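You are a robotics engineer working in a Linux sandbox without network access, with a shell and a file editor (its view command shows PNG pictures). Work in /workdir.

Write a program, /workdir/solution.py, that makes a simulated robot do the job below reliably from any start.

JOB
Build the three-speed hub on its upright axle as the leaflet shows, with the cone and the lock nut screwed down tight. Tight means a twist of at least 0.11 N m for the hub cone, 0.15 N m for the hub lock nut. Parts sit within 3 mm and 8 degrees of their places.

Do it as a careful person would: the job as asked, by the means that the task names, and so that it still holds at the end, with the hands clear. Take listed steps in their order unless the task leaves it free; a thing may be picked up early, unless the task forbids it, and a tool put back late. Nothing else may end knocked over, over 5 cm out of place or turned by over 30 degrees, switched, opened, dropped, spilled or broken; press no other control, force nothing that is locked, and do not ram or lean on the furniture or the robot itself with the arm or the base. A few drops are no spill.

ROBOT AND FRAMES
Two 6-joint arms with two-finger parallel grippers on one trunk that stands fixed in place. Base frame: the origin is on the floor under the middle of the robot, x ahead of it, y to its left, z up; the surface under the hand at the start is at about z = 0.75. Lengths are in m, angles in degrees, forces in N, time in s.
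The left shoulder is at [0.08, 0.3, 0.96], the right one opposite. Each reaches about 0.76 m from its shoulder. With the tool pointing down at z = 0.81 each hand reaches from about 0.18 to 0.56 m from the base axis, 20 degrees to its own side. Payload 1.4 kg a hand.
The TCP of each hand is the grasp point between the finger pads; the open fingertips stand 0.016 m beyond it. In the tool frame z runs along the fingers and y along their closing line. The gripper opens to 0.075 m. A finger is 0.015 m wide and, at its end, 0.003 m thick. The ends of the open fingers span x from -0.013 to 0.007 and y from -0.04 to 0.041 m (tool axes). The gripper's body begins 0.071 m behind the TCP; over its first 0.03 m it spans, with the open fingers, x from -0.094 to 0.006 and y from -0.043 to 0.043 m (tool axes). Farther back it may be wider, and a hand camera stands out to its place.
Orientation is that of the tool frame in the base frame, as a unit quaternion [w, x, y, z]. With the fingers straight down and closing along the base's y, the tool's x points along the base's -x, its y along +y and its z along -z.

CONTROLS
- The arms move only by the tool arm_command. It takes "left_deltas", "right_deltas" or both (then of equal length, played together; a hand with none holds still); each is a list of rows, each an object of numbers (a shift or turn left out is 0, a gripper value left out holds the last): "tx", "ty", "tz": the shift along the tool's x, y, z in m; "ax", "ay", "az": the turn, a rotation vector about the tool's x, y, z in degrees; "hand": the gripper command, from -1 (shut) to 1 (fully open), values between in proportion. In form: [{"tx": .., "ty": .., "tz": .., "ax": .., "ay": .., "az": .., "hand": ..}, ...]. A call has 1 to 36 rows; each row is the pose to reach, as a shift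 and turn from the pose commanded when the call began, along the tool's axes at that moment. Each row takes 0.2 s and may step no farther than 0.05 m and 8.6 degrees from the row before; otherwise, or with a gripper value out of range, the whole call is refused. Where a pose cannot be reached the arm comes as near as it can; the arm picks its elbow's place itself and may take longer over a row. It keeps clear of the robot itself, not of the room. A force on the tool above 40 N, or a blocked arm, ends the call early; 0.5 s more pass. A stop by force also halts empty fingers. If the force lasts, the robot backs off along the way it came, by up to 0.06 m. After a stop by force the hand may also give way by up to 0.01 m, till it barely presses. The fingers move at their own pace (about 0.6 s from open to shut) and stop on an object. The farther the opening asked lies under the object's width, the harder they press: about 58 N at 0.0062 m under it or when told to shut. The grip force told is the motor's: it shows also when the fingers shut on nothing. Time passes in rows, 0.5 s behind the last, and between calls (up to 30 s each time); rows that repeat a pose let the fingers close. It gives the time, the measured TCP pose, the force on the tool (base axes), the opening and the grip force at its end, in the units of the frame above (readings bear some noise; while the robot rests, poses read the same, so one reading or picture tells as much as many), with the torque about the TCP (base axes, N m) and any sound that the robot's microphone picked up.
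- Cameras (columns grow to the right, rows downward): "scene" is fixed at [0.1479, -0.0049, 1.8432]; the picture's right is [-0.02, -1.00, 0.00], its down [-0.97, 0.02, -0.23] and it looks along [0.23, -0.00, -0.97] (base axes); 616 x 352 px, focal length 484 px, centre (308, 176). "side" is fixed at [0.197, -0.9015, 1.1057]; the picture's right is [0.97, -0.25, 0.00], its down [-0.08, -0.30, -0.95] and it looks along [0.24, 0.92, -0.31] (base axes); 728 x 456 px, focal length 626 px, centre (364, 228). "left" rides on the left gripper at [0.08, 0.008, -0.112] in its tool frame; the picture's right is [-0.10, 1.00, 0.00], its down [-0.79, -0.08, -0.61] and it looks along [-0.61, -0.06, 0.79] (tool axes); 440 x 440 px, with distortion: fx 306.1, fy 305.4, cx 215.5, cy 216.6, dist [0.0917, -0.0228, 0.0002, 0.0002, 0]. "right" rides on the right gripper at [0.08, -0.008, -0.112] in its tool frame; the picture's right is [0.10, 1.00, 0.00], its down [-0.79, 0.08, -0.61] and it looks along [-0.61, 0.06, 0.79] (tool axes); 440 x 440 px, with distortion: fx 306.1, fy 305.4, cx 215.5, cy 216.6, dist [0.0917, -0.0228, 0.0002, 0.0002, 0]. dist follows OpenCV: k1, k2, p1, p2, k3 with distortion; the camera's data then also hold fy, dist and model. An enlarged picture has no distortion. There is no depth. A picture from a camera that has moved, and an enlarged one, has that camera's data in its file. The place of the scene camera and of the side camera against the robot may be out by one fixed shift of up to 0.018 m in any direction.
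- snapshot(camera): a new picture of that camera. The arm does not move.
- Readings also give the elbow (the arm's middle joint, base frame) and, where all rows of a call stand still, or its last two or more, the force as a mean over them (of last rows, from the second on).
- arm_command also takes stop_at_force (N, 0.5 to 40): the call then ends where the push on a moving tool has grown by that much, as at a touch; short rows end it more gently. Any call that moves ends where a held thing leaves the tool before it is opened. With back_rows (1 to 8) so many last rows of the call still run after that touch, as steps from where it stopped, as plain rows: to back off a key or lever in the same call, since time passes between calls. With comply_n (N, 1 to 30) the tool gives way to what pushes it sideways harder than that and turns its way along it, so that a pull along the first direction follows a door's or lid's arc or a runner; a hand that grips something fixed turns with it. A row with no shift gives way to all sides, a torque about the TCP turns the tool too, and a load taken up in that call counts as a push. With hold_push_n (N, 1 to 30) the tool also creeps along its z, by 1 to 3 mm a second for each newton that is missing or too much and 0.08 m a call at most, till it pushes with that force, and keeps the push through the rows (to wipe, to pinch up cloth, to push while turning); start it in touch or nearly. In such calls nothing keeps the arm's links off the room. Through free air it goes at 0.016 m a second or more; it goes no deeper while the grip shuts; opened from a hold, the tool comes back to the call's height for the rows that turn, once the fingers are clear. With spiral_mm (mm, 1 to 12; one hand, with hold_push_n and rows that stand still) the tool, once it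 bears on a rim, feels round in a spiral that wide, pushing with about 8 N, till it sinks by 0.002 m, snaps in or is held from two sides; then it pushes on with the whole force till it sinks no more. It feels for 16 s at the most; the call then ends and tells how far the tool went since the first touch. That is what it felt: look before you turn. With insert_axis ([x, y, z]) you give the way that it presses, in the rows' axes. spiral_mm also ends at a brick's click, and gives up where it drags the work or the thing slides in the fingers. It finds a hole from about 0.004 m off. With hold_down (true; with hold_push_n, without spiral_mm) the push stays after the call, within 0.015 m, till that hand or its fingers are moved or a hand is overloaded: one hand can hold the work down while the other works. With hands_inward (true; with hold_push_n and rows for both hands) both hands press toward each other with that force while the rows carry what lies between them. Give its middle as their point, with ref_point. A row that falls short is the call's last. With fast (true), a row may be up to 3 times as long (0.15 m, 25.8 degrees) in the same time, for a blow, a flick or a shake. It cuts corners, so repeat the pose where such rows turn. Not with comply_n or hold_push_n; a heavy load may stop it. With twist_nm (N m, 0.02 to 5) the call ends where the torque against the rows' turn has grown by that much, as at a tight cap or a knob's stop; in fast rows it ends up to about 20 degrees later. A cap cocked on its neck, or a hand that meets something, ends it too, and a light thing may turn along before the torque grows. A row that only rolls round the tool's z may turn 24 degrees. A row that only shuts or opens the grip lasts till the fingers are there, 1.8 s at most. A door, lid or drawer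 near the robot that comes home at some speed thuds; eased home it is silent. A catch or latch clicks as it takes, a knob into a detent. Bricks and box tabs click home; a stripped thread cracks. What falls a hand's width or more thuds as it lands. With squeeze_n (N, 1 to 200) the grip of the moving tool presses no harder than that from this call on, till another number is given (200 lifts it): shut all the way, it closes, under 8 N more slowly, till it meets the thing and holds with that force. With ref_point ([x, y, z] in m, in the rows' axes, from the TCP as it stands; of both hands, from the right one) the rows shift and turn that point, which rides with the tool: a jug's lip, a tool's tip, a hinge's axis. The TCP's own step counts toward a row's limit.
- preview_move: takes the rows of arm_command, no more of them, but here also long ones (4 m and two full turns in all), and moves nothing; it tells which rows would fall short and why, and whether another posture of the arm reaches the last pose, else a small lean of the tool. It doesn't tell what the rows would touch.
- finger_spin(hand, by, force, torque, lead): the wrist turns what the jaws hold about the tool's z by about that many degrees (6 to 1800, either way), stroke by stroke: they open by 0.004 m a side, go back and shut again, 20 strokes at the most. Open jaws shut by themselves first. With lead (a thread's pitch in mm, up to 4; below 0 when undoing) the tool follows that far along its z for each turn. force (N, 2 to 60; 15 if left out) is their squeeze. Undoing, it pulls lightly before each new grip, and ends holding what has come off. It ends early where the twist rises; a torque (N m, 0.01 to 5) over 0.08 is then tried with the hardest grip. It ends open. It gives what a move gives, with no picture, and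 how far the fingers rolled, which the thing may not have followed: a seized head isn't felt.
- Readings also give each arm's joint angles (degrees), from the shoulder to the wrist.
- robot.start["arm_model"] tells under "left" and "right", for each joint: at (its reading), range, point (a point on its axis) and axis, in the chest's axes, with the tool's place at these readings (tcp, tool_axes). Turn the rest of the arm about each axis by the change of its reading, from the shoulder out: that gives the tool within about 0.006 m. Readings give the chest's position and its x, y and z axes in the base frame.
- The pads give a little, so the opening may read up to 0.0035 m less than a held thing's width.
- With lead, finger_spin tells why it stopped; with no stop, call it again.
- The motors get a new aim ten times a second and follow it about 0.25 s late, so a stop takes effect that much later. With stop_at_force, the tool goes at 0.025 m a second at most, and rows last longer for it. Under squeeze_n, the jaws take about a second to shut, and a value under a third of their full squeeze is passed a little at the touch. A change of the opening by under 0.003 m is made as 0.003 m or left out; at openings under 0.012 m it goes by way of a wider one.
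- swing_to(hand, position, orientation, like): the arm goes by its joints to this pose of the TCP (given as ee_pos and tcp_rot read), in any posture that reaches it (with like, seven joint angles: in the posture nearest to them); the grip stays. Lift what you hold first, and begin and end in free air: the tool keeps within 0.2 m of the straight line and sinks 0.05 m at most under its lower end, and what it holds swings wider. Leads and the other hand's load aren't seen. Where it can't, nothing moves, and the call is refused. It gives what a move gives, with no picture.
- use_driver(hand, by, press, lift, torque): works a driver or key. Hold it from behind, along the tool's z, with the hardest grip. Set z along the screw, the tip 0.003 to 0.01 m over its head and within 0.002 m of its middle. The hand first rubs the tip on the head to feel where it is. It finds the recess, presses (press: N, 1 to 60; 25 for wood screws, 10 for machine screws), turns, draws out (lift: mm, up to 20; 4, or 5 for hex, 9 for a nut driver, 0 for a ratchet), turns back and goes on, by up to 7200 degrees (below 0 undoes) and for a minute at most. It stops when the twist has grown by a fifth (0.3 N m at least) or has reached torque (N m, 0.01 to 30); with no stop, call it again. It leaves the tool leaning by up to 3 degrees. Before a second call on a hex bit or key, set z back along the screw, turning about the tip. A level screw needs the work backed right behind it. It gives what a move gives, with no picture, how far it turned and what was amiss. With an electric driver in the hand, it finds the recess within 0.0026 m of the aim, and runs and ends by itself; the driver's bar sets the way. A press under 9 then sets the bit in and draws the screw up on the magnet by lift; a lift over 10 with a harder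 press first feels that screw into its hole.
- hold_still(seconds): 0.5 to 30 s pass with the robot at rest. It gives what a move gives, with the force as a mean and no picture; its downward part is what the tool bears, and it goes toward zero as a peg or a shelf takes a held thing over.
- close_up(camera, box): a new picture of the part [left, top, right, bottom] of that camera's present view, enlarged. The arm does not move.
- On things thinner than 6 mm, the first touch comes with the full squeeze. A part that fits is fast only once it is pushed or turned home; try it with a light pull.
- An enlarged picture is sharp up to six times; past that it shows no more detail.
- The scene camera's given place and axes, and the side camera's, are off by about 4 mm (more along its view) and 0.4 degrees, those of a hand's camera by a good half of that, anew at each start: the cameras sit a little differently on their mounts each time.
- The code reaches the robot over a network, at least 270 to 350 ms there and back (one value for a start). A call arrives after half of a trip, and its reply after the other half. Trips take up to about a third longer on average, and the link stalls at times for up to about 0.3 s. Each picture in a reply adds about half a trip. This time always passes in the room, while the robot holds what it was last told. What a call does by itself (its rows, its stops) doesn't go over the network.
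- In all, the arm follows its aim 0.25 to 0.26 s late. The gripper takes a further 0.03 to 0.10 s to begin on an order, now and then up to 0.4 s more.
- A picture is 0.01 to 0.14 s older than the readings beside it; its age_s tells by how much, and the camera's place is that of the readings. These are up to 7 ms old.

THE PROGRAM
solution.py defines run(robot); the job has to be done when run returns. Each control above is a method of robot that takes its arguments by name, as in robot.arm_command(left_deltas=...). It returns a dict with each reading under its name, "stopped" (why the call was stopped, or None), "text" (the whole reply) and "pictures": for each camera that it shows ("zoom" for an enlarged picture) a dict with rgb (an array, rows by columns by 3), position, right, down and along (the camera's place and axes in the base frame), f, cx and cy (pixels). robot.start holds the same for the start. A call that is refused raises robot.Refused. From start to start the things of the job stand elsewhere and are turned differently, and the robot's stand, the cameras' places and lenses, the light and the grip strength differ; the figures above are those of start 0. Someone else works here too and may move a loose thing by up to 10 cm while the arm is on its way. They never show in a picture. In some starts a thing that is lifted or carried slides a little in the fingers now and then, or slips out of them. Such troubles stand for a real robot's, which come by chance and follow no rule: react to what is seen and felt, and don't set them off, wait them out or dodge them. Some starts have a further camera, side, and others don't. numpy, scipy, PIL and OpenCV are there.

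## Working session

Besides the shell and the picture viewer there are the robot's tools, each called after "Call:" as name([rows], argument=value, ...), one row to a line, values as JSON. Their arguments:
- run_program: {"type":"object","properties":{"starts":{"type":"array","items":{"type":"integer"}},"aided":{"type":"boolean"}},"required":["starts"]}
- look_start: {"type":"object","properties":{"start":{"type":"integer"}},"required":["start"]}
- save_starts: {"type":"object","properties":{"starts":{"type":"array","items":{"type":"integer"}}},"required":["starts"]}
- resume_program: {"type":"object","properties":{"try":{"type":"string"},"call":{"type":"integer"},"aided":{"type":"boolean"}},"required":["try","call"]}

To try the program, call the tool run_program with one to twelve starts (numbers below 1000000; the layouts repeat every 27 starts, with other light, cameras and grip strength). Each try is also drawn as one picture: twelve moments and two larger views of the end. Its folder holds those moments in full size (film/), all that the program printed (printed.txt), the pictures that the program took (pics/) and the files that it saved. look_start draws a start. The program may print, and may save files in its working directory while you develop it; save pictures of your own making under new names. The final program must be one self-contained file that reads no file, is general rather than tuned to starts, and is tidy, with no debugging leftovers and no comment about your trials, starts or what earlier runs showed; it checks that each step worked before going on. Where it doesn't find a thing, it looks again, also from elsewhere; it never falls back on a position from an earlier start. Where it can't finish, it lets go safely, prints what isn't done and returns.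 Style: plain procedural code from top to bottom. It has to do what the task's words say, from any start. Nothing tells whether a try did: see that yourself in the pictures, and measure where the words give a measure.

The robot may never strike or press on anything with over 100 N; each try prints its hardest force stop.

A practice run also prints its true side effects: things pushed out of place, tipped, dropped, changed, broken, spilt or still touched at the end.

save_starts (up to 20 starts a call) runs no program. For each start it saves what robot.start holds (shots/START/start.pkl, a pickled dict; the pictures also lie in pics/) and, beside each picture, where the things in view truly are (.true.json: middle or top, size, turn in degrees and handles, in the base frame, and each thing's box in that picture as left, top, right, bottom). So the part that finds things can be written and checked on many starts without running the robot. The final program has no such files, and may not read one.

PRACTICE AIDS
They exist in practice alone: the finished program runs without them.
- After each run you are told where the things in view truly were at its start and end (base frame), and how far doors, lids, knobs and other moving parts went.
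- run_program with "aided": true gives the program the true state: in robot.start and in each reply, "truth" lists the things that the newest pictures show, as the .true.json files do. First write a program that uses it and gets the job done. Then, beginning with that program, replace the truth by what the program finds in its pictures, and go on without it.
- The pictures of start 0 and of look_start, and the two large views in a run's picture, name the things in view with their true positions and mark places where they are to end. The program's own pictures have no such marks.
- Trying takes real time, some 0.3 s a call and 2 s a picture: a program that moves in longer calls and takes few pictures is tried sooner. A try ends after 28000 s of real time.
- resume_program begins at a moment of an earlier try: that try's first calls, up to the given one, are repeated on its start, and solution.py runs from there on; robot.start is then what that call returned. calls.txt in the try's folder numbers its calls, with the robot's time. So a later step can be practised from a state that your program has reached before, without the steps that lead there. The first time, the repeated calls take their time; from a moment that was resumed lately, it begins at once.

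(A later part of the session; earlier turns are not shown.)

```bash
cd /workdir; cat t55.py t63.py; cat zdev.py x8.py; cat mk.sh sm.sh sh.sh ed.py
```

```text
import sys,glob,re,json
exec(open('solution.py').read())
import builtins; print=builtins.print
class R: Refused=KeyError
def load(d,n,arm,width):
    calls=[int(l.split()[0]) for l in open(d+'/calls.txt') if 'close_up' in l or 'snapshot' in l]
    fs=sorted((f for f in os.listdir(d+'/pics') if f.endswith('png') and not f.startswith('000')),key=lambda f:int(f.split('_')[0]))
    f=d+'/pics/'+fs[calls.index(n)]
    j=json.load(open(f[:-3]+'json')); j['rgb']=cv2.imread(f)[...,::-1].copy()
    arm.width=width; return placed(arm,j)
def dataset(kind,runs):
    out=[]
    for d in runs:
        try: job=restore(R(),d+'/cp_0.pkl')
        except Exception: continue
        L=open(d+'/log.txt').read().split('\n')
        ks=[k for k,l in enumerate(L) if f'WAY {kind.name}' in l]
        if not ks: continue
        w=L[ks[0]].split(kind.name)[1].split(); arm=[a for a in job.arms if a.side==w[0]][0]
        looks,hands=[],[]
        for l in L[ks[0]+1:]:
            if 'Trouble' in l or 'CHECK' in l or ' measure ' in l: break
            if ' look ' in l: looks.append(int(l.split()[0]))
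            if ' hand ' in l: hands.append(int(l.split()[0]))
        if len(hands)<2: continue
        part=[p for p in job.parts if p.kind is kind][0]
        out.append(dict(d=d,pose=part.pose,looks=[load(d,n,arm,kind.width+8) for n in (looks[0],looks[-1])],hands=[load(d,n,arm,kind.width-1) for n in hands[:2]]))
    return out
def test(D,shape,show=None,sp=(2,2,2,4,4,.01)):
    rows=[]; ims=[]
    for e in D:
        T1,f1=locate([e['looks'][0]],shape,e['pose'],(15,15,1,.3,.3,.01),15); T1=pose(T1[:3,3])
        T2,f2=locate([e['looks'][1]],shape,T1,(3,3,1,.3,.3,.01),3); T2=pose(T2[:3,3])
        g=inverse(e['looks'][1].tool)@T2; Ts=[T1,T2]; ch=[]
        for v in e['hands']:
            S,f=locate([v],shape,v.tool@g,sp,5); ch.append(difference(S,v.tool@g)); g=inverse(v.tool)@S; Ts.append(S)
        y=spin(-yaw_of(e['looks'][1].tool))[:3,:3]; y2=spin(-yaw_of(e['hands'][1].tool))[:3,:3]
        rows.append(np.r_[y@(T2-T1)[:3,3],y@ch[0][:3],(y@ch[0][3:])[:2],y2@ch[1][:3],(y2@ch[1][3:])[:2],T2[2,3]-750,f1,f2,f])
        if show: ims+=[overlay(v,[(shape,inverse(v.eye)@T,[v.hand])]) for v,T in zip(e['looks']+e['hands'],Ts)]
    if show: cv2.imwrite(show,np.vstack([np.hstack([cv2.resize(i,(380,380)) for i in ims[k:k+4]]) for k in range(0,16,4)])[...,::-1])
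    return np.array(rows)
if __name__=='__main__':
    D=dataset(SPRING,sorted(glob.glob('runs/030_start*')+glob.glob('runs/027_start*'))); print(len(D))
    def rep(name,shape,show=None):
        r=test(D,shape,show); print(name,'rms',np.sqrt((r[:,:13]**2).mean(0)).round(1),'mean',r[:,[0,3,5,7,13]].mean(0).round(1),r[:,14:].mean(0))
    rep('old',SPRING.shape)
    for H in (9,9.5,10,10.5,11):
        rep(H,[slab(0,0.6,10.3,9.4,edges='b'),slab(0.6,H-0.6,10.8,8.9,edges='s'),slab(H-0.6,H,10.3,9.4,edges='t')])
exec(open('t55.py').read().split("def dataset")[0])
ims=[]
for d,n,side in (('runs/034_start62',70,1),('runs/034_start62',105,1)):
    job=restore(R(),d+'/cp_0.pkl'); arm=job.arms[side]; v=load(d,n,arm,0)
    tint,apart=against_wood(v); print(arm.grey,(tints(v)[...,:2]-arm.grey)[20:60,20:60].mean((0,1)))
    for p in ((220,110),(220,130),(160,230),(215,300),(120,220)): print(p,v.rgb[p[1],p[0]],tint[p[1],p[0]],apart[p[1],p[0]])
    ims+=[v.rgb,np.dstack([colour_map(tint,apart,'grey')*255,(apart>.16)*100,np.clip(apart*255,0,255)]).astype(np.uint8)]
cv2.imwrite('m.png',np.hstack([cv2.resize(i,(330,330)) for i in ims])[...,::-1])

# ======== development harness
import pickle, time, os, traceback
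np.set_printoptions(precision=2, suppress=True, linewidth=200)
class Tap:
    def __init__(s, robot):
        s.r = robot; s.start = robot.start; s.Refused = robot.Refused; s.n = 0; s.t = robot.start.get('t', 0); s.wall = 0; s.log = []
    def __getattr__(s, name):
        f = getattr(s.r, name)
        def call(**k):
            t = time.time(); s.n += 1
            r = f(**k); s.wall += time.time() - t; s.t = r.get('t', s.t)
            if 'truth' in r and r['truth']: s.truth = r['truth']
            extra = [l for l in r['text'].split('\n') if any(w in l for w in ('sound', 'reach', 'heard', 'click', 'thud', 'crack', 'left the'))]
            if (r['stopped'] or extra) and name != 'preview_move': print('   [call %d %s] stopped=%s %s' % (s.n, name, r['stopped'], extra))
            return r
        return call
def new_job(robot):
    job = SimpleNamespace(arms=[make_arm(robot, s) for s in ('right', 'left')], parts=[], fixed_points=np.zeros((0, 3)), walls=TRUNK+(convex(box((-400,2000),(400,2000),(0,2000))),), leaflet=(), table=np.zeros((2,2)), foot=None, tried=[], stand=None, sightings=[])
    return job
def slim(view): return dict(rgb=view.rgb, f=view.f, centre=view.centre, stated=view.stated, eye=view.eye, tool=view.tool, side=view.arm.side, width=view.arm.width, mount=view.arm.mount)
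NAMES={'large hub ball cage':LARGE_CAGE,'sprocket driver':DRIVER,'brass ball ring':BALL_RING,'red clutch spring':SPRING,'sliding clutch':CLUTCH,'planet carrier':CARRIER,'planet gear':PLANET,'toothed gear ring':GEAR_RING,'pawl plate':PLATE,'blue pawl':PAWL,'hub shell':SHELL,'small hub ball cage':SMALL_CAGE,'hub cone':CONE,'green axle spacer':SPACER,'hub lock nut':NUT}
def fat(d):
    S=d['stated']; v=make_view(dict(rgb=d['rgb'],f=d['f'],cx=d['centre'][0]+.5,cy=d['centre'][1]+.5,right=S[:3,0],down=S[:3,1],along=S[:3,2],position=S[:3,3]/1000))
    v.eye=d['eye']; v.tool=d['tool']; v.hand=(gripper_solids(d['width'],0.8),inverse(d['mount'])); v.side=d['side']; v.arm=SimpleNamespace(width=d['width'],mount=d['mount'],side=d['side']); return v
NOTE=dict(n=0,robot=None)
def overlay(view,items,s=1,cols=((255,0,255),(0,255,255),(255,255,0),(0,255,0))):
    im=(255*(view.rgb/255.)**0.8).astype(np.uint8)
    for k,(shape,T,scr) in enumerate(items):
        p,d=visible_edges(view,shape,T,scr)
        for u in to_pixels(view,apply(T,p)).round().astype(int): im[u[1],u[0]]=cols[k%4]
    return im
PEND=[]
def note(tag,*a):
    if tag=='checkpoint': return checkpoint(a[0],str(a[1]))
    if tag=='+': PEND.append(a[0]); return
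    if tag=='first': NOTE['first']=a; return
    if tag=='steer': a=(*PEND,*a)
    if tag=='lower': a=(*a,*PEND)
    PEND.clear()
    r=NOTE['robot']; n=r.n if r else 0
    if tag in('look','hand','anchor'):
        arm,view,kind,seen,found,d=a
        cv2.imwrite(f'n{n:04d}_{tag}.jpg',overlay(view,[(kind.shape,inverse(view.eye)@seen,[view.hand])])[...,::-1]); a=(arm.side,kind.name,round(found,2),d)
    if tag=='hub':
        cv2.imwrite(f'n{n:04d}_{tag}.jpg',overlay(a[0][0][0],[q[1:] for q in a[0]])[...,::-1]); a=a[1:]
    if tag=='measure':
        E,x,f=a; h=len(E)//2
        cv2.imwrite(f'n{n:04d}_{tag}.jpg',np.hstack([overlay(e[0][0],[q[1:] for q in e]) for e in (E[:h],E[h:])])[...,::-1]); a=(x.round(1),f)+(('REFIT from',*NOTE['first']) if np.abs(NOTE['first'][0]-x[6:9]).max()>.01 else ())
    if tag=='identify':
        view,parts=a
        cv2.imwrite(f'n{n:04d}_{tag}{len(os.listdir("."))}.jpg',overlay(view,[(p.kind.shape,inverse(view.eye)@p.pose,[]) for p in parts[:1]])[...,::-1]); a=['%s %.2f |'%(p.kind.name,p.score) for p in parts[:2]]
    if tag=='scan':
        job,view,wood,looked,unknown=a
        m=np.dstack([wood*150+unknown*100,wood*120+taken_cells(job)*100,(looked&~wood)*200]).astype(np.uint8)[::-1,::-1]
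        m=cv2.resize(m,None,fx=3,fy=3,interpolation=cv2.INTER_NEAREST)[:438]; im=view.rgb.copy(); im[known_pixels(job,view,5)]//=2
        cv2.imwrite(f'n{n:04d}_{tag}.jpg',np.hstack([im[:438],m])[...,::-1]); pickle.dump((slim(view),view.arm.grey),open(f'n{n:04d}_scan.pkl','wb'))
        a=(view.arm.side,view.tool[:3,3].round(),round(pitch_of(view.tool)),job.table.ravel(),[l.corners[:4].mean(0).round() for l in job.leaflet],int(unknown.sum()))
    import re
    t=' '.join(str(round(v,2) if isinstance(v,float) else v) for v in a); t=re.sub(r' +',' ',t).replace('[ ','[').replace(' ]',']')
    print(n,round(r.t) if r else 0,tag,t,file=LOG(),flush=True)
def checkpoint(job,name):
    r=job.arms[0].robot; kinds=[p.kind for p in job.parts]
    for a in job.arms: a.robot=None; a.reply={k:v for k,v in a.reply.items() if k!='pictures'}
    for p in job.parts: p.kind=p.kind.name
    pickle.dump((job,r.n,{k:v for k,v in r.start.items()}),open(f'cp_{name}.pkl','wb'))
    for a in job.arms: a.robot=r
    for p,k in zip(job.parts,kinds): p.kind=k
    print('CHECKPOINT',name,'call',r.n,'t',r.t,flush=True)
def restore(robot,path):
    job,robot.n,robot.start=pickle.load(open(path,'rb'))
    for a in job.arms: a.robot=robot; a.hold=getattr(a,'hold',None)
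    job.fixed_points=apply(job.stand,STAND_POINTS)
    for p in job.parts:
        p.kind=[k for k in ORDER if k.name==p.kind][0]
        if p.seat is not None: p.seat=min(PINNED[p.kind.name][1],key=lambda S:np.abs(S-p.seat).sum())
    return job

_LOG=[]
def LOG():
    if not _LOG: _LOG.append(open('log.txt','w'))
    return _LOG[0]
_print=print
def print(*a,**k):
    if 'file' in k: return _print(*a,**k)
    k.pop('flush',None); _print(*a,**k,file=LOG(),flush=True)
RESUME=None; LAST=18
final_run=run
def run(robot):
    cv2.setNumThreads(1)
    robot=Tap(robot); NOTE['robot']=robot; t0=time.time()
    try:
        if RESUME:
            job=restore(robot,'/workdir/runs/%s/cp_%d.pkl'%RESUME)
            for n,k in list(enumerate(ORDER))[RESUME[1]:LAST]:
                if not build(job,k): print('FAILED',n,k.name); break
                checkpoint(job,str(n+1))
            clear_hands(job)
        else:
            del ORDER[LAST:]; final_run(robot)
    except Exception: print(traceback.format_exc()[-1200:])
    print('calls',robot.n,'wall',round(time.time()-t0),'in calls',round(robot.wall),'cpu',round(time.process_time()))
#!/bin/bash
cd /workdir; for f in src/*.py "$@"; do cat $f; echo; echo; done > solution.py
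python3 chk.py
#!/bin/bash
# summary of a run
for d in /workdir/runs/$1_start*; do echo "== ${d##*/} $(grep -c CHECKPOINT $d/log.txt)cp $(grep -o "STAND.*" $d/log.txt|cut -c7-22) wig $(grep -c wiggle $d/log.txt) $(tail -1 $d/log.txt)"
awk '/CHECKPOINT/{cp=$2} /^[0-9]+ /{n=$1} /MISSING \[\] 18/{next} /torque grew/{next} /Trouble|Not done|RESCUE|RELAY|HUNG|FAILED|MISSING|Error|\[call|ASIDE/{print "  cp" cp " c" n " " $0}' $d/log.txt | cut -c1-${2:-130} | awk '{k=$0; sub(/^ *cp[0-9]* c[0-9]* /,"",k); if(k==p){r++} else {if(r)print "     x" r; r=0; print}; p=k} END{if(r)print "     x" r}' | head -${3:-14}; done
show () 
{ 
    awk -v a=$2 -v b=$3 '/^[0-9]+ /{n=$1} n>=a&&n<=b' runs/$1/log.txt | grep -v " steer " | cut -c1-${4:-170}
}
def sub(path, old, new):
    p='/workdir/src/'+path; s=open(p).read()
    assert s.count(old)==1, (path, s.count(old), old[:60])
    open(p,'w').write(s.replace(old,new))
def func(path, name, new):
    import re
    p='/workdir/src/'+path; s=open(p).read()
    m=re.search(r'^def %s\(.*?(?=^\S|\Z)'%name, s, re.S|re.M); assert m, name
    m=re.search(r'^def %s\(.*?\n(?:(?:[ \t].*)?\n)*'%name, s, re.M)
    tail='\n\n' if s[m.end():].strip() else ''
    open(p,'w').write(s[:m.start()]+(new.strip('\n')+'\n'+tail if new.strip() else '')+s[m.end():])
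```

```bash
cd /workdir; cat src/a_geom.py src/b_parts.py src/c_vision.py
```

```text
from contextlib import suppress
from types import SimpleNamespace

import cv2
import numpy as np
from scipy import ndimage
from scipy.spatial import ConvexHull
from scipy.spatial.transform import Rotation


class Trouble(Exception):
    """A step did not work out."""


class Lost(Trouble):
    """A part is no longer where it was thought to be."""

    def __init__(self, part, how):
        super().__init__(f"the {part.kind.name} {how}")
        self.part = part


# ---------------------------------------------------------------- poses (4 x 4, millimetres and degrees)

UP = np.array([0.0, 0.0, 1.0])


def pose(shift=(0, 0, 0), turn=(0, 0, 0)):
    T = np.eye(4)
    T[:3, :3] = cv2.Rodrigues(np.radians(np.asarray(turn, float)))[0]
    T[:3, 3] = shift
    return T


def spin(angle):
    return pose(turn=(0, 0, angle))


def raised(T, height):
    return pose((0, 0, height)) @ T


def inverse(T):
    out = np.eye(4)
    out[:3, :3] = T[:3, :3].T
    out[:3, 3] = -T[:3, :3].T @ T[:3, 3]
    return out


def apply(T, points):
    return np.asarray(points, float) @ T[:3, :3].T + T[:3, 3]


def turn_of(T):
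    return Rotation.from_matrix(T[:3, :3]).as_rotvec(degrees=True)


def nudged(T, change):
    """T shifted by change[:3] and turned by change[3:6] about its own origin, both in the outer axes."""
    out = pose(turn=change[3:6]) @ T
    out[:3, 3] = T[:3, 3] + change[:3]
    return out


def difference(A, B):
    """The change that nudges B into A."""
    return np.r_[A[:3, 3] - B[:3, 3], turn_of(A @ inverse(B))]


def unit(v):
    return v / np.maximum(np.linalg.norm(v, axis=-1, keepdims=True), 1e-9)


def heading(v):
    return np.degrees(np.arctan2(v[1], v[0]))


def toward(angle):
    return np.array([np.cos(np.radians(angle)), np.sin(np.radians(angle)), 0.0])


def wrap(angle, period=360.0):
    return (angle + period / 2) % period - period / 2


def yaw_of(T):
    """The heading of a frame whose y axis is level."""
    return wrap(heading(T[:3, 1]) - 90)


def lean_of(T):
    return np.degrees(np.arccos(np.clip(T[2, 2], -1, 1)))


# ---------------------------------------------------------------- shapes: stacks of extruded outlines

def circle(radius, at=(0, 0), corners=64):
    angle = np.arange(corners) * 2 * np.pi / corners
    return np.c_[np.cos(angle), np.sin(angle)] * radius + at[:2]


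def oblong(half_x, half_y, at=(0, 0)):
    return np.array([(1, 1), (-1, 1), (-1, -1), (1, -1)]) * (half_x, half_y) + np.asarray(at[:2], float)


def toothed(count, profile):
    """An outline that repeats a profile of (share of one pitch, radius) count times."""
    return np.array([toward((k + share) * 360 / count)[:2] * radius for k in range(count) for share, radius in profile])


def slab(low, high, outline, *holes, edges="tbs"):
    """An extruded outline with holes. edges names those that show: top, bottom, sides."""
    loops = [circle(loop) if np.isscalar(loop) else np.asarray(loop, float) for loop in (outline,) + holes]
    middle = (loops[0].max(0) + loops[0].min(0)) / 2
    reach = np.linalg.norm(loops[0] - middle, axis=1).max() + 0.3
    solid = np.zeros((int(reach * 20) + 1,) * 2, np.uint8)
    cv2.fillPoly(solid, [np.round((loop - middle + reach) * 10).astype(np.int32) for loop in loops], 1)
    solid = cv2.erode(solid, np.ones((5, 5)), borderValue=0)
    return dict(low=low, high=high, loops=loops, edges=edges, middle=middle, reach=reach, solid=solid)


def along_loop(loop, spacing):
    """Evenly spaced points on a closed outline, with their directions."""
    side = np.roll(loop, -1, 0) - loop
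    run = np.r_[0, np.cumsum(np.linalg.norm(side, axis=1))]
    count = max(8, int(run[-1] / spacing))
    at = (np.arange(count) + 0.5) * run[-1] / count
    k = np.searchsorted(run, at) - 1
    return loop[k] + unit(side[k]) * (at - run[k])[:, None], unit(side[k])


def studs(shape):
    """Points on a shape's outside, to keep clear of."""
    return np.array([(x, y, z) for piece in shape for x, y in along_loop(piece["loops"][0], 3)[0]
                     for z in np.linspace(piece["high"], piece["low"], 1 + int(np.ceil((piece["high"] - piece["low"] - 1.2) / 5)))])


def edge_points(shape, eye, spacing):
    """Points along a shape's edges and contours as seen from eye, with their directions."""
    points, directions = [np.zeros((0, 3))], [np.zeros((0, 3))]
    for piece in shape:
        for loop in piece["loops"]:
            flat, ahead = along_loop(loop, spacing)
            side = unit(np.roll(loop, -1, 0) - loop)
            for mark, z in (("b", piece["low"]), ("t", piece["high"])):
                if mark in piece["edges"]:
                    points.append(np.c_[flat, np.full(len(flat), z)])
                    directions.append(np.c_[ahead, np.zeros(len(flat))])
            if "s" in piece["edges"]:
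                facing = side[:, 1] * (eye[0] - loop[:, 0]) > side[:, 0] * (eye[1] - loop[:, 1])
                sharp = (side * np.roll(side, 1, 0)).sum(1) < 0.75
                count = max(1, int((piece["high"] - piece["low"]) / spacing))
                z = piece["low"] + (np.arange(count) + 0.5) * (piece["high"] - piece["low"]) / count
                for corner in loop[(facing != np.roll(facing, 1)) | sharp]:
                    points.append(np.c_[np.tile(corner, (count, 1)), z])
                    directions.append(np.tile(UP, (count, 1)))
    return np.concatenate(points), np.concatenate(directions)


def hidden(shape, points, eye):
    """Which points have some of the shape between them and the eye (all in the shape's frame)."""
    out = np.zeros(len(points), bool)
    ray = eye - points
    rise = np.where(np.abs(ray[:, 2]) < 1e-6, 1e-6, ray[:, 2])
    level = np.maximum((ray[:, :2] ** 2).sum(1), 1e-9)
    for piece in shape:
        ends = (np.array([[piece["low"] + 0.1], [piece["high"] - 0.1]]) - points[:, 2]) / rise
        off = points[:, :2] - piece["middle"]
        nearest = -(off * ray[:, :2]).sum(1) / level
        half = np.sqrt(np.maximum(nearest ** 2 - ((off ** 2).sum(1) - piece["reach"] ** 2) / level, 0))
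        first = np.maximum(np.maximum(ends.min(0), nearest - half), 0)
        last = np.minimum(np.minimum(ends.max(0), nearest + half), 1)
        k = np.nonzero((last > first) & ~out)[0]
        if len(k):
            t = first[k, None] + (last - first)[k, None] * np.linspace(0.01, 0.99, 40)
            cell = (off[k, None] + t[..., None] * ray[k, None, :2] + piece["reach"]) * 10 + 0.5
            cell = np.clip(cell.astype(int), 0, len(piece["solid"]) - 1)
            out[k] = piece["solid"][cell[..., 1], cell[..., 0]].any(1)
    return out



# ---------------------------------------------------------------- convex solids

def convex(corners):
    corners = np.asarray(corners, float)
    return SimpleNamespace(corners=corners, planes=np.unique(ConvexHull(corners).equations.round(6), axis=0))


def box(xs, ys, zs):
    return np.array([(x, y, z) for x in xs for y in ys for z in zs], float)


def prism(radius, low, high):
    return np.array([(x, y, z) for x, y in circle(radius * 1.035, corners=12) for z in (low, high)])


def distance_to(solid, points):
    """A lower bound for each point's distance from a convex solid; negative inside."""
    return (solid.planes[:, :3] @ points.T + solid.planes[:, 3:]).max(0)


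def behind(solid, points, eye):
    """Which points have the convex solid between them and the eye."""
    height = solid.planes[:, :3] @ points.T + solid.planes[:, 3:]
    rate = solid.planes[:, :3] @ eye[:, None] + solid.planes[:, 3:] - height
    crossing = -height / np.where(np.abs(rate) < 1e-9, 1e-9, rate)
    enter = np.where(rate < 0, crossing, 0).max(0).clip(0)
    leave = np.where(rate >= 0, crossing, 1).min(0)
    return enter < leave
# ---------------------------------------------------------------- the stand and the parts (origin: middle of the underside)

AXLE_TIP = 160.9
SUN_TOP = 92.3
LEAD = 1.0
STAND = ([slab(0, 4.8, oblong(35, 55))]
         + [slab(4.8, 6.05, circle(4.4, (27 * a, 47 * b))) for a in (1, -1) for b in (1, -1)]
         + [slab(4.8, 18.4, oblong(21.9, 25.9), edges="t"), slab(18.4, 25.2, 9, edges=""), slab(25.2, 27.8, 12.9)])
AXLE = [slab(27.8, 79.5, 7.75, edges="ts"), slab(79.5, SUN_TOP, 7.4, edges=""), slab(SUN_TOP, 94.9, 4.72, edges=""),
        slab(94.9, 127.2, 4.72), slab(127.2, AXLE_TIP - 1, 4.75, edges="s"), slab(AXLE_TIP - 1, AXLE_TIP, 3.8, edges="t")]
STAND_POINTS = studs(STAND + AXLE + [slab(4, 4.8, oblong(35 - inset, 55 - inset)) for inset in (2.5, 5, 8)])
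FINGER_RIM = np.array([(0, 13.8), (1, 14.2), (1.8, 14.9), (2.5, 14.2), (2.9, 13), (7.2, -12), (15, -31)])
PLANET_PINS = [spin(angle) @ pose((14.25, 0, 8)) for angle in (-30, 90, 210)]
PAWL_PINS = [spin(angle) @ pose((15.5, 0, 8), (0, 0, 90)) for angle in (0, 180)]


def finger_rims(width):
    """The outer rims of the two fingers as the hand's camera sees them, and their pose in the tool's frame."""
    line = np.r_[FINGER_RIM, FINGER_RIM[-2:0:-1]] + (width / 2, 0)
    return [slab(5.9, 6, line * (sign, 1), edges="t") for sign in (1, -1)], pose(turn=np.full(3, 120 / 3 ** 0.5))


def ball_cage(radius, bore):
    return [slab(0, 0.8, radius, bore), slab(0.8, 6.1, radius - 1, bore + 1, edges=""), slab(6.1, 6.9, radius, bore)]


def pins(places, radius, top):
    return [piece for T in places for piece in (slab(8, top - 0.8, circle(radius, T[:2, 3], 24)),
                                                slab(top - 0.8, top, circle(radius - 0.8, T[:2, 3], 24), edges="t"))]


def make_kind(name, colour, shape, period, width, band, grips=None, middle=0.0, flips=False):
    """A kind of part. It looks the same every period degrees (0: round) and, if it flips, upside down.

    The fingers take it by its width, in a band of heights round the point (middle, 0); grips lists the headings
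    that the hand may have against it.
    """
    points = studs(shape)
    return SimpleNamespace(name=name, colour=colour, shape=shape, period=period, width=width, band=band, flips=flips,
                           grips=range(0, 360, 10) if grips is None else grips, middle=middle, studs=points,
                           radius=np.linalg.norm(points[:, :2] - (middle, 0), axis=1).max(), height=points[:, 2].max())


PAWL_OUTLINE = [4.03 * toward(angle)[:2] for angle in np.linspace(80, 280, 25)] + [(14.45, -1.42), (14.45, 1.42)]
CLUTCH_OUTLINE = [apply(spin(angle), corner)[:2] for angle in range(0, 360, 90)
                  for corner in [(17, -3.5, 0), (17, 3.5, 0)] + [12 * toward(a) for a in np.linspace(17, 73, 10)]]

LARGE_CAGE = make_kind("large ball cage", "brass", ball_cage(12.87, 8.47), 0, 25.7, (1, 7), flips=True)
DRIVER = make_kind("sprocket driver", "grey", [
    slab(0, 2.5, toothed(14, [(-0.37, 25.1), (-0.07, 31.2), (0.07, 31.2), (0.37, 25.1)]), 8.27), slab(2.5, 6.05, 18.65, 8.27, edges="ts"),
    slab(6.05, 23.7, 16.24, 8.27, edges="s"), slab(23.7, 24.8, 15.65, 9.4, edges="t")], 360 / 14, 32.5, (15, 25))
BALL_RING = make_kind("brass ball ring", "brass", [
    slab(0.6, 2.6, 28, 16.4, edges="bs"), slab(2.6, 3.2, 27.4, 16.5, edges="t"), slab(3.2, 11.2, 24.8, 16.35, edges="ts"),
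    slab(11.2, 11.8, 24.2, 16.35, edges="t")], 0, 49.6, (4.5, 12))
SPRING = make_kind("red spring", "red", [slab(0, 0.6, 10.5, 9.2, edges="b"), slab(0.6, 8.2, 10.8, 8.9, edges="s"),
                                         slab(8.2, 8.8, 10.5, 9.2, edges="t")], 0, 22, (1, 8.5), flips=True)
CLUTCH = make_kind("sliding clutch", "grey", [slab(0, 7.8, CLUTCH_OUTLINE, 8.34)], 90, 34, (1, 8), range(0, 360, 90), flips=True)
CARRIER = make_kind("planet carrier", "grey", [slab(0.6, 7.4, 20.5, 8.27), slab(7.4, 8, 19.9, 9.2, edges="t")]
                    + pins(PLANET_PINS, 2.2, 27.1), 120, 41, (1, 8))
PLANET = make_kind("planet gear", "brass", [slab(0, 12, toothed(14, [(-0.36, 5.83), (-0.14, 7.08), (0.14, 7.08), (0.36, 5.83)]), 2.37)],
                   360 / 14, 13, (4, 12), flips=True)
GEAR_RING = make_kind("gear ring", "grey", [slab(0, 41.9, 24.4, 22, edges="bs"), slab(30, 42.3, 22, 20.3, edges=""),
                                            slab(41.9, 42.4, 23.9, 22, edges="t")], 0, 48.8, (30, 42))
PLATE = make_kind("pawl plate", "grey", [slab(0, 7.9, 20.5, 8.2, *[circle(2.42, T[:2, 3], 24) for T in PLANET_PINS]),
                                         slab(7.9, 15.6, 10.6, 8.2, edges="ts"), slab(15.6, 16, 10.2, 8.6, edges="t")]
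                  + pins(PAWL_PINS, 1.82, 17), 360, 41, (1.5, 8))
PAWL = make_kind("blue pawl", "blue", [slab(0, 8.85, PAWL_OUTLINE, 2)], 360, 18.5, (3, 9), (0, 90, 180, 270), 5.2, flips=True)
SHELL = make_kind("hub shell", "grey", [
    slab(0, 4.3, 27.8, edges="bs"), slab(4.3, 6.55, 36), slab(6.55, 62.3, 27.8, edges="s"), slab(62.3, 64.6, 36),
    slab(64.6, 72.7, 27.9, edges="ts"), slab(72.7, 79.8, 19.05, 5.36, edges="ts"), slab(79.8, 83.2, 19.05, 11.46, edges="s"),
    slab(83.2, 84, 18.25, 12.26, edges="t")], 0, 38.1, (74.5, 84))
SMALL_CAGE = make_kind("small ball cage", "brass", ball_cage(10.88, 5.48), 0, 21.8, (1, 7), flips=True)
CONE = make_kind("hub cone", "grey", [slab(0, 10.2, 12.2, 4.85), slab(10.2, 10.8, 11.6, 5.95, edges="t")], 0, 24.5, (3, 11), flips=True)
SPACER = make_kind("green spacer", "green", [slab(0.5, 7.4, 10.03, 5.3), slab(7.4, 8.05, 9.5, 6.05, edges="t")], 0, 20, (1, 8), flips=True)
NUT = make_kind("lock nut", "grey", [slab(0, 8, circle(9.86, corners=6), 5.22)], 60, 17, (1.5, 8), range(0, 360, 60), flips=True)
ORDER = [LARGE_CAGE, DRIVER, BALL_RING, SPRING, CLUTCH, CARRIER, PLANET, PLANET, PLANET, GEAR_RING, PLATE, PAWL, PAWL,
         SHELL, SMALL_CAGE, CONE, SPACER, NUT]
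# ---------------------------------------------------------------- pictures

NARROWING = (1.0, 0.5, 0.25, 0.12)


def make_view(picture):
    """A picture without distortion, with its lens, its stated pose and its colour gradients."""
    rgb, f, centre = picture["rgb"], picture["f"], np.array([picture["cx"], picture["cy"]]) - 0.5
    if "dist" in picture:
        lens = np.array([[f, 0, centre[0]], [0, picture["fy"], centre[1]], [0, 0, 1]])
        plain = np.array([[f, 0, centre[0]], [0, f, centre[1]], [0, 0, 1]])
        maps = cv2.initUndistortRectifyMap(lens, np.asarray(picture["dist"], float), None, plain, rgb.shape[1::-1], cv2.CV_32FC1)
        rgb = cv2.remap(rgb, *maps, cv2.INTER_LINEAR, borderMode=cv2.BORDER_REPLICATE)
    stated = np.eye(4)
    stated[:3, :3] = Rotation.from_matrix(np.c_[picture["right"], picture["down"], picture["along"]]).as_matrix()
    stated[:3, 3] = np.asarray(picture["position"]) * 1000
    tone = np.log(cv2.GaussianBlur(rgb.astype(np.float32), (0, 0), 0.9) + 20)
    grey = tone.mean(2, keepdims=True)
    tone = grey + 2.0 * (tone - grey)
    slopes = [cv2.Sobel(tone, cv2.CV_32F, *d, ksize=3) / 8 for d in ((1, 0), (0, 1))]
    tensor = np.dstack([(slopes[0] * slopes[0]).mean(2), (slopes[0] * slopes[1]).mean(2), (slopes[1] * slopes[1]).mean(2)])
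    return SimpleNamespace(rgb=rgb, f=f, centre=centre, stated=stated, tensor=tensor)


def to_pixels(view, points):
    """Pixels of points given in the camera's frame."""
    return points[..., :2] / np.maximum(points[..., 2:], 1.0) * view.f + view.centre


def to_rays(view, pixels):
    flat = (np.asarray(pixels, float) - view.centre) / view.f
    return np.concatenate([flat, np.ones(flat.shape[:-1] + (1,))], -1)


def sample(image, pixels):
    pixels = pixels.astype(np.float32)
    return cv2.remap(image, pixels[..., 0], pixels[..., 1], cv2.INTER_LINEAR, borderValue=0)


def edge_strength(view, pixels, normals):
    """0 to 1: how clearly an edge runs across the normals at the pixels (points by samples)."""
    xx, xy, yy = np.moveaxis(sample(view.tensor, pixels), -1, 0)
    nx, ny = normals[:, :1].astype(np.float32), normals[:, 1:].astype(np.float32)
    across = xx * nx * nx + 2 * xy * nx * ny + yy * ny * ny
    return np.sqrt(np.maximum(across - 3 * (xx + yy - across), 0))


def covered(screen, points, eye):
    """Which points are out of sight behind a screen: a shape, or a tuple of convex solids."""
    if isinstance(screen, tuple):
        return np.any([behind(solid, points, eye) for solid in screen], 0)
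    return hidden(screen, points, eye)


def visible_edges(view, shape, T, screens=(), gap=3.0):
    """Edge points of a shape at pose T (camera frame) that are in the picture and behind none of the screens."""
    eye = inverse(T)[:3, 3]
    depth = max(apply(T, (0, 0, (shape[0]["low"] + shape[-1]["high"]) / 2))[2], 50)
    points, directions = edge_points(shape, eye, gap * depth / view.f)
    pixels = to_pixels(view, apply(T, points))
    keep = ((pixels > 3) & (pixels < np.array(view.rgb.shape[1::-1]) - 4)).all(1)
    points, directions = points[keep], directions[keep]
    for screen, S in ((shape, T),) + tuple(screens):
        keep = ~covered(screen, apply(inverse(S) @ T, points), inverse(S)[:3, 3])
        points, directions = points[keep], directions[keep]
    return points, directions


def trace(view, T, points, directions):
    """Pixels and unit normals of edge points."""
    pixels = to_pixels(view, apply(T, points))
    along = unit(to_pixels(view, apply(T, points + 0.01 * directions)) - pixels)
    return pixels, np.c_[-along[:, 1], along[:, 0]]


def shift_scores(view, pixels, normals, reach):
    """How well edge points lie on edges when shifted, on a square grid from -reach to reach pixels. Also gives the grid's line."""
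    keep = np.linspace(0, len(pixels) - 1, min(len(pixels), 300)).astype(int)
    grid = np.linspace(-reach, reach, 2 * int(np.clip(reach, 1, 24)) + 1)
    soft = SimpleNamespace(tensor=cv2.GaussianBlur(view.tensor, (0, 0), 0.6 * (grid[1] - grid[0])))
    strength = edge_strength(soft, pixels[keep, None] + np.stack(np.meshgrid(grid, grid), -1).reshape(-1, 2), normals[keep])
    return (strength / (strength + 0.02)).mean(0).reshape(len(grid), -1), grid


def peaks(score, most):
    """The indices of an array's highest local maxima."""
    tops = np.argwhere(score == ndimage.maximum_filter(score, 5))
    return tops[np.argsort(-score[tuple(tops.T)])[:most]]


def best_shifts(view, pixels, normals, reach, most):
    """The shifts in the picture, within reach pixels, that lay the edge points best on edges."""
    score, grid = shift_scores(view, pixels, normals, reach)
    return grid[peaks(score * (1 - 0.1 * (grid ** 2 + grid[:, None] ** 2) / reach ** 2), most)[:, ::-1]]


def edge_score(view, shape, T, screens=()):
    """0 to 1: how well a shape at pose T (camera frame) lies near edges."""
    points, directions = visible_edges(view, shape, T, screens, 6)
    if len(points) < 5:
        return 0.0
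    return edge_offsets(view, *trace(view, T, points, directions), max(1.0, 0.6 * view.f / T[2, 3]))[1].mean()


def edge_offsets(view, pixels, normals, width):
    """For each point: how far along its normal the edges within about width pixels lie, and how clear they are."""
    along = np.arange(-np.ceil(2.5 * width) - 1, np.ceil(2.5 * width) + 1.1, 0.5)
    strength = edge_strength(view, pixels[:, None] + along[:, None] * normals[:, None], normals)
    left, mid, right = strength[:, :-2], strength[:, 1:-1], strength[:, 2:]
    peak = (mid > left) & (mid >= right)
    place = along[1:-1] + 0.25 * (right - left) / np.maximum(2 * mid - left - right, 1e-6) * peak
    weight = peak * mid ** 2 / (mid ** 2 + 0.02 ** 2) * np.exp(-0.5 * (place / width) ** 2)
    total = weight.sum(1) + 1e-9
    return (weight * place).sum(1) / total, np.minimum(total, 1)


def fit_edges(layout, spread, start=None, widths=NARROWING):
    """Fits parameters so that shapes lie on the edges of pictures.

    layout(x) lists (view, shape, pose in the camera's frame, screens); spread is how far each parameter may be
    from zero; widths are the millimetres within which edges count, stage by stage.
    Returns the parameters, their covariance, and for each entry the share of its edges that was found.
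    """
    spread = np.asarray(spread, float)
    x = np.zeros(len(spread)) if start is None else np.array(start, float)
    for stage, window in enumerate(widths):
        if stage < 2:
            edges = [visible_edges(*entry) for entry in layout(x)]
        for _ in range(4):
            entries = layout(x)
            moved = [layout(x + step) for step in np.eye(len(x)) * 1e-3]
            information, pull, found = np.diag(spread ** -2.0), -x / spread ** 2, []
            for k, ((view, _, T, _), (points, directions)) in enumerate(zip(entries, edges)):
                if len(points) < 5:
                    found.append(0.0)
                    continue
                pixels, normals = trace(view, T, points, directions)
                width = max(1.0, window * view.f / apply(T, points.mean(0))[2])
                offsets, weight = edge_offsets(view, pixels, normals, width)
                slope = np.array([((to_pixels(view, apply(other[k][2], points)) - pixels) * normals).sum(1) for other in moved]) * 1e3
                found.append(weight.mean())
                weight = weight * 0.5 / width ** 2
                information += (slope * weight) @ slope.T
                pull += (slope * weight) @ offsets
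            x = x + np.linalg.solve(information, pull)
    return x, np.linalg.inv(information), found



def refit_shifted(layout, spread, fit, first, reach):
    """Tries a fit anew with the three shifts from parameter first on searched within reach, as it may have caught wrong edges."""
    x, line = fit[0], np.linspace(-reach, reach, 25)
    moves = np.stack(np.meshgrid(line, line, line, indexing="ij"), -1)
    moved, total = [layout(x + step) for step in np.eye(len(x))[first:first + 3]], np.zeros(moves.shape[:3])
    for k, (view, shape, T, screens) in enumerate(layout(x)):
        points, directions = visible_edges(view, shape, T, screens)
        if len(points) >= 10 and not np.allclose(moved[0][k][2], T):
            middle = points.mean(0)
            slope = np.array([to_pixels(view, apply(other[k][2], middle)) for other in moved]) - to_pixels(view, apply(T, middle))
            score, grid = shift_scores(view, *trace(view, T, points, directions), reach * view.f / apply(T, middle)[2])
            total += ndimage.map_coordinates(score, np.moveaxis((moves @ slope - grid[0]) / (grid[1] - grid[0]), -1, 0)[::-1], order=1)
    for move in line[peaks(total * (1 - 0.1 * (moves ** 2).sum(-1) / reach ** 2), 2)]:
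        if np.linalg.norm(move) > 0.9:
            other = fit_edges(layout, spread, x + move @ np.eye(len(x))[first:first + 3])
            fit = other if sum(other[2]) > sum(fit[2]) + 0.04 else fit
    return fit


def locate(views, shape, guess, spread, reach=0.0, screens=(), widths=NARROWING, bare=False, tries=1):
    """Fits a shape's pose in the room to views from one camera. Returns the pose and the share of its edges found.

    spread is how far the guess may be out (three shifts, three turns), reach how many millimetres to search round it.
    screens are other things, as (shape, pose in the room); unless bare, the camera's own gripper hides things too.
    With several tries, the guess itself is the first of them, and each is also fitted narrowly, which keeps it off nearby edges.
    """
    seen = [(view, inverse(view.eye)) for view in views]
    covers = [[(other, back @ T) for other, T in screens] + ([] if bare else [view.hand]) for view, back in seen]
    spread, starts = np.asarray(spread, float), [] if reach and tries == 1 else [np.zeros(6)]
    if reach:
        view, back = seen[0]
        points, directions = visible_edges(view, shape, back @ guess, covers[0])
        if len(points) < 10:
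            return guess, 0.0
        middle = apply(guess, points.mean(0))
        slope = (to_pixels(view, apply(back, middle + np.diag(spread[:3]))) - to_pixels(view, apply(back, middle))).T
        shifts = best_shifts(view, *trace(view, back @ guess, points, directions), reach * view.f / apply(back, middle)[2], tries - len(starts))
        starts += [np.r_[spread[:3] * np.linalg.lstsq(slope, shift, rcond=None)[0], 0, 0, 0] for shift in shifts]
    plans = [(start, widths) for start in starts[:2]] + [(start, widths[1:]) for start in starts if tries > 1]
    fits = [fit_edges(lambda x: [(view, shape, back @ nudged(guess, x), cover) for (view, back), cover in zip(seen, covers)], spread, *plan)
            for plan in plans]
    x, _, found = max(fits, key=lambda fit: np.mean(fit[2]) - 0.01 * np.linalg.norm(fit[0] / spread))
    return nudged(guess, x), float(np.mean(found))


def tints(view, blur=1.0):
    """For each pixel: log red over green, log green over blue, and log green."""
    tone = np.log(cv2.GaussianBlur(view.rgb.astype(np.float32), (0, 0), blur) + 6)
    return np.dstack([tone[..., 0] - tone[..., 1], tone[..., 1] - tone[..., 2], tone[..., 1]])


def on_level(view, pixels, height):
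    """Where the rays through pixels meet a level plane."""
    rays = to_rays(view, pixels) @ view.eye[:3, :3].T
    return view.eye[:3, 3] + rays * (height - view.eye[2, 3]) / np.minimum(rays[..., 2:], -1e-3)
```

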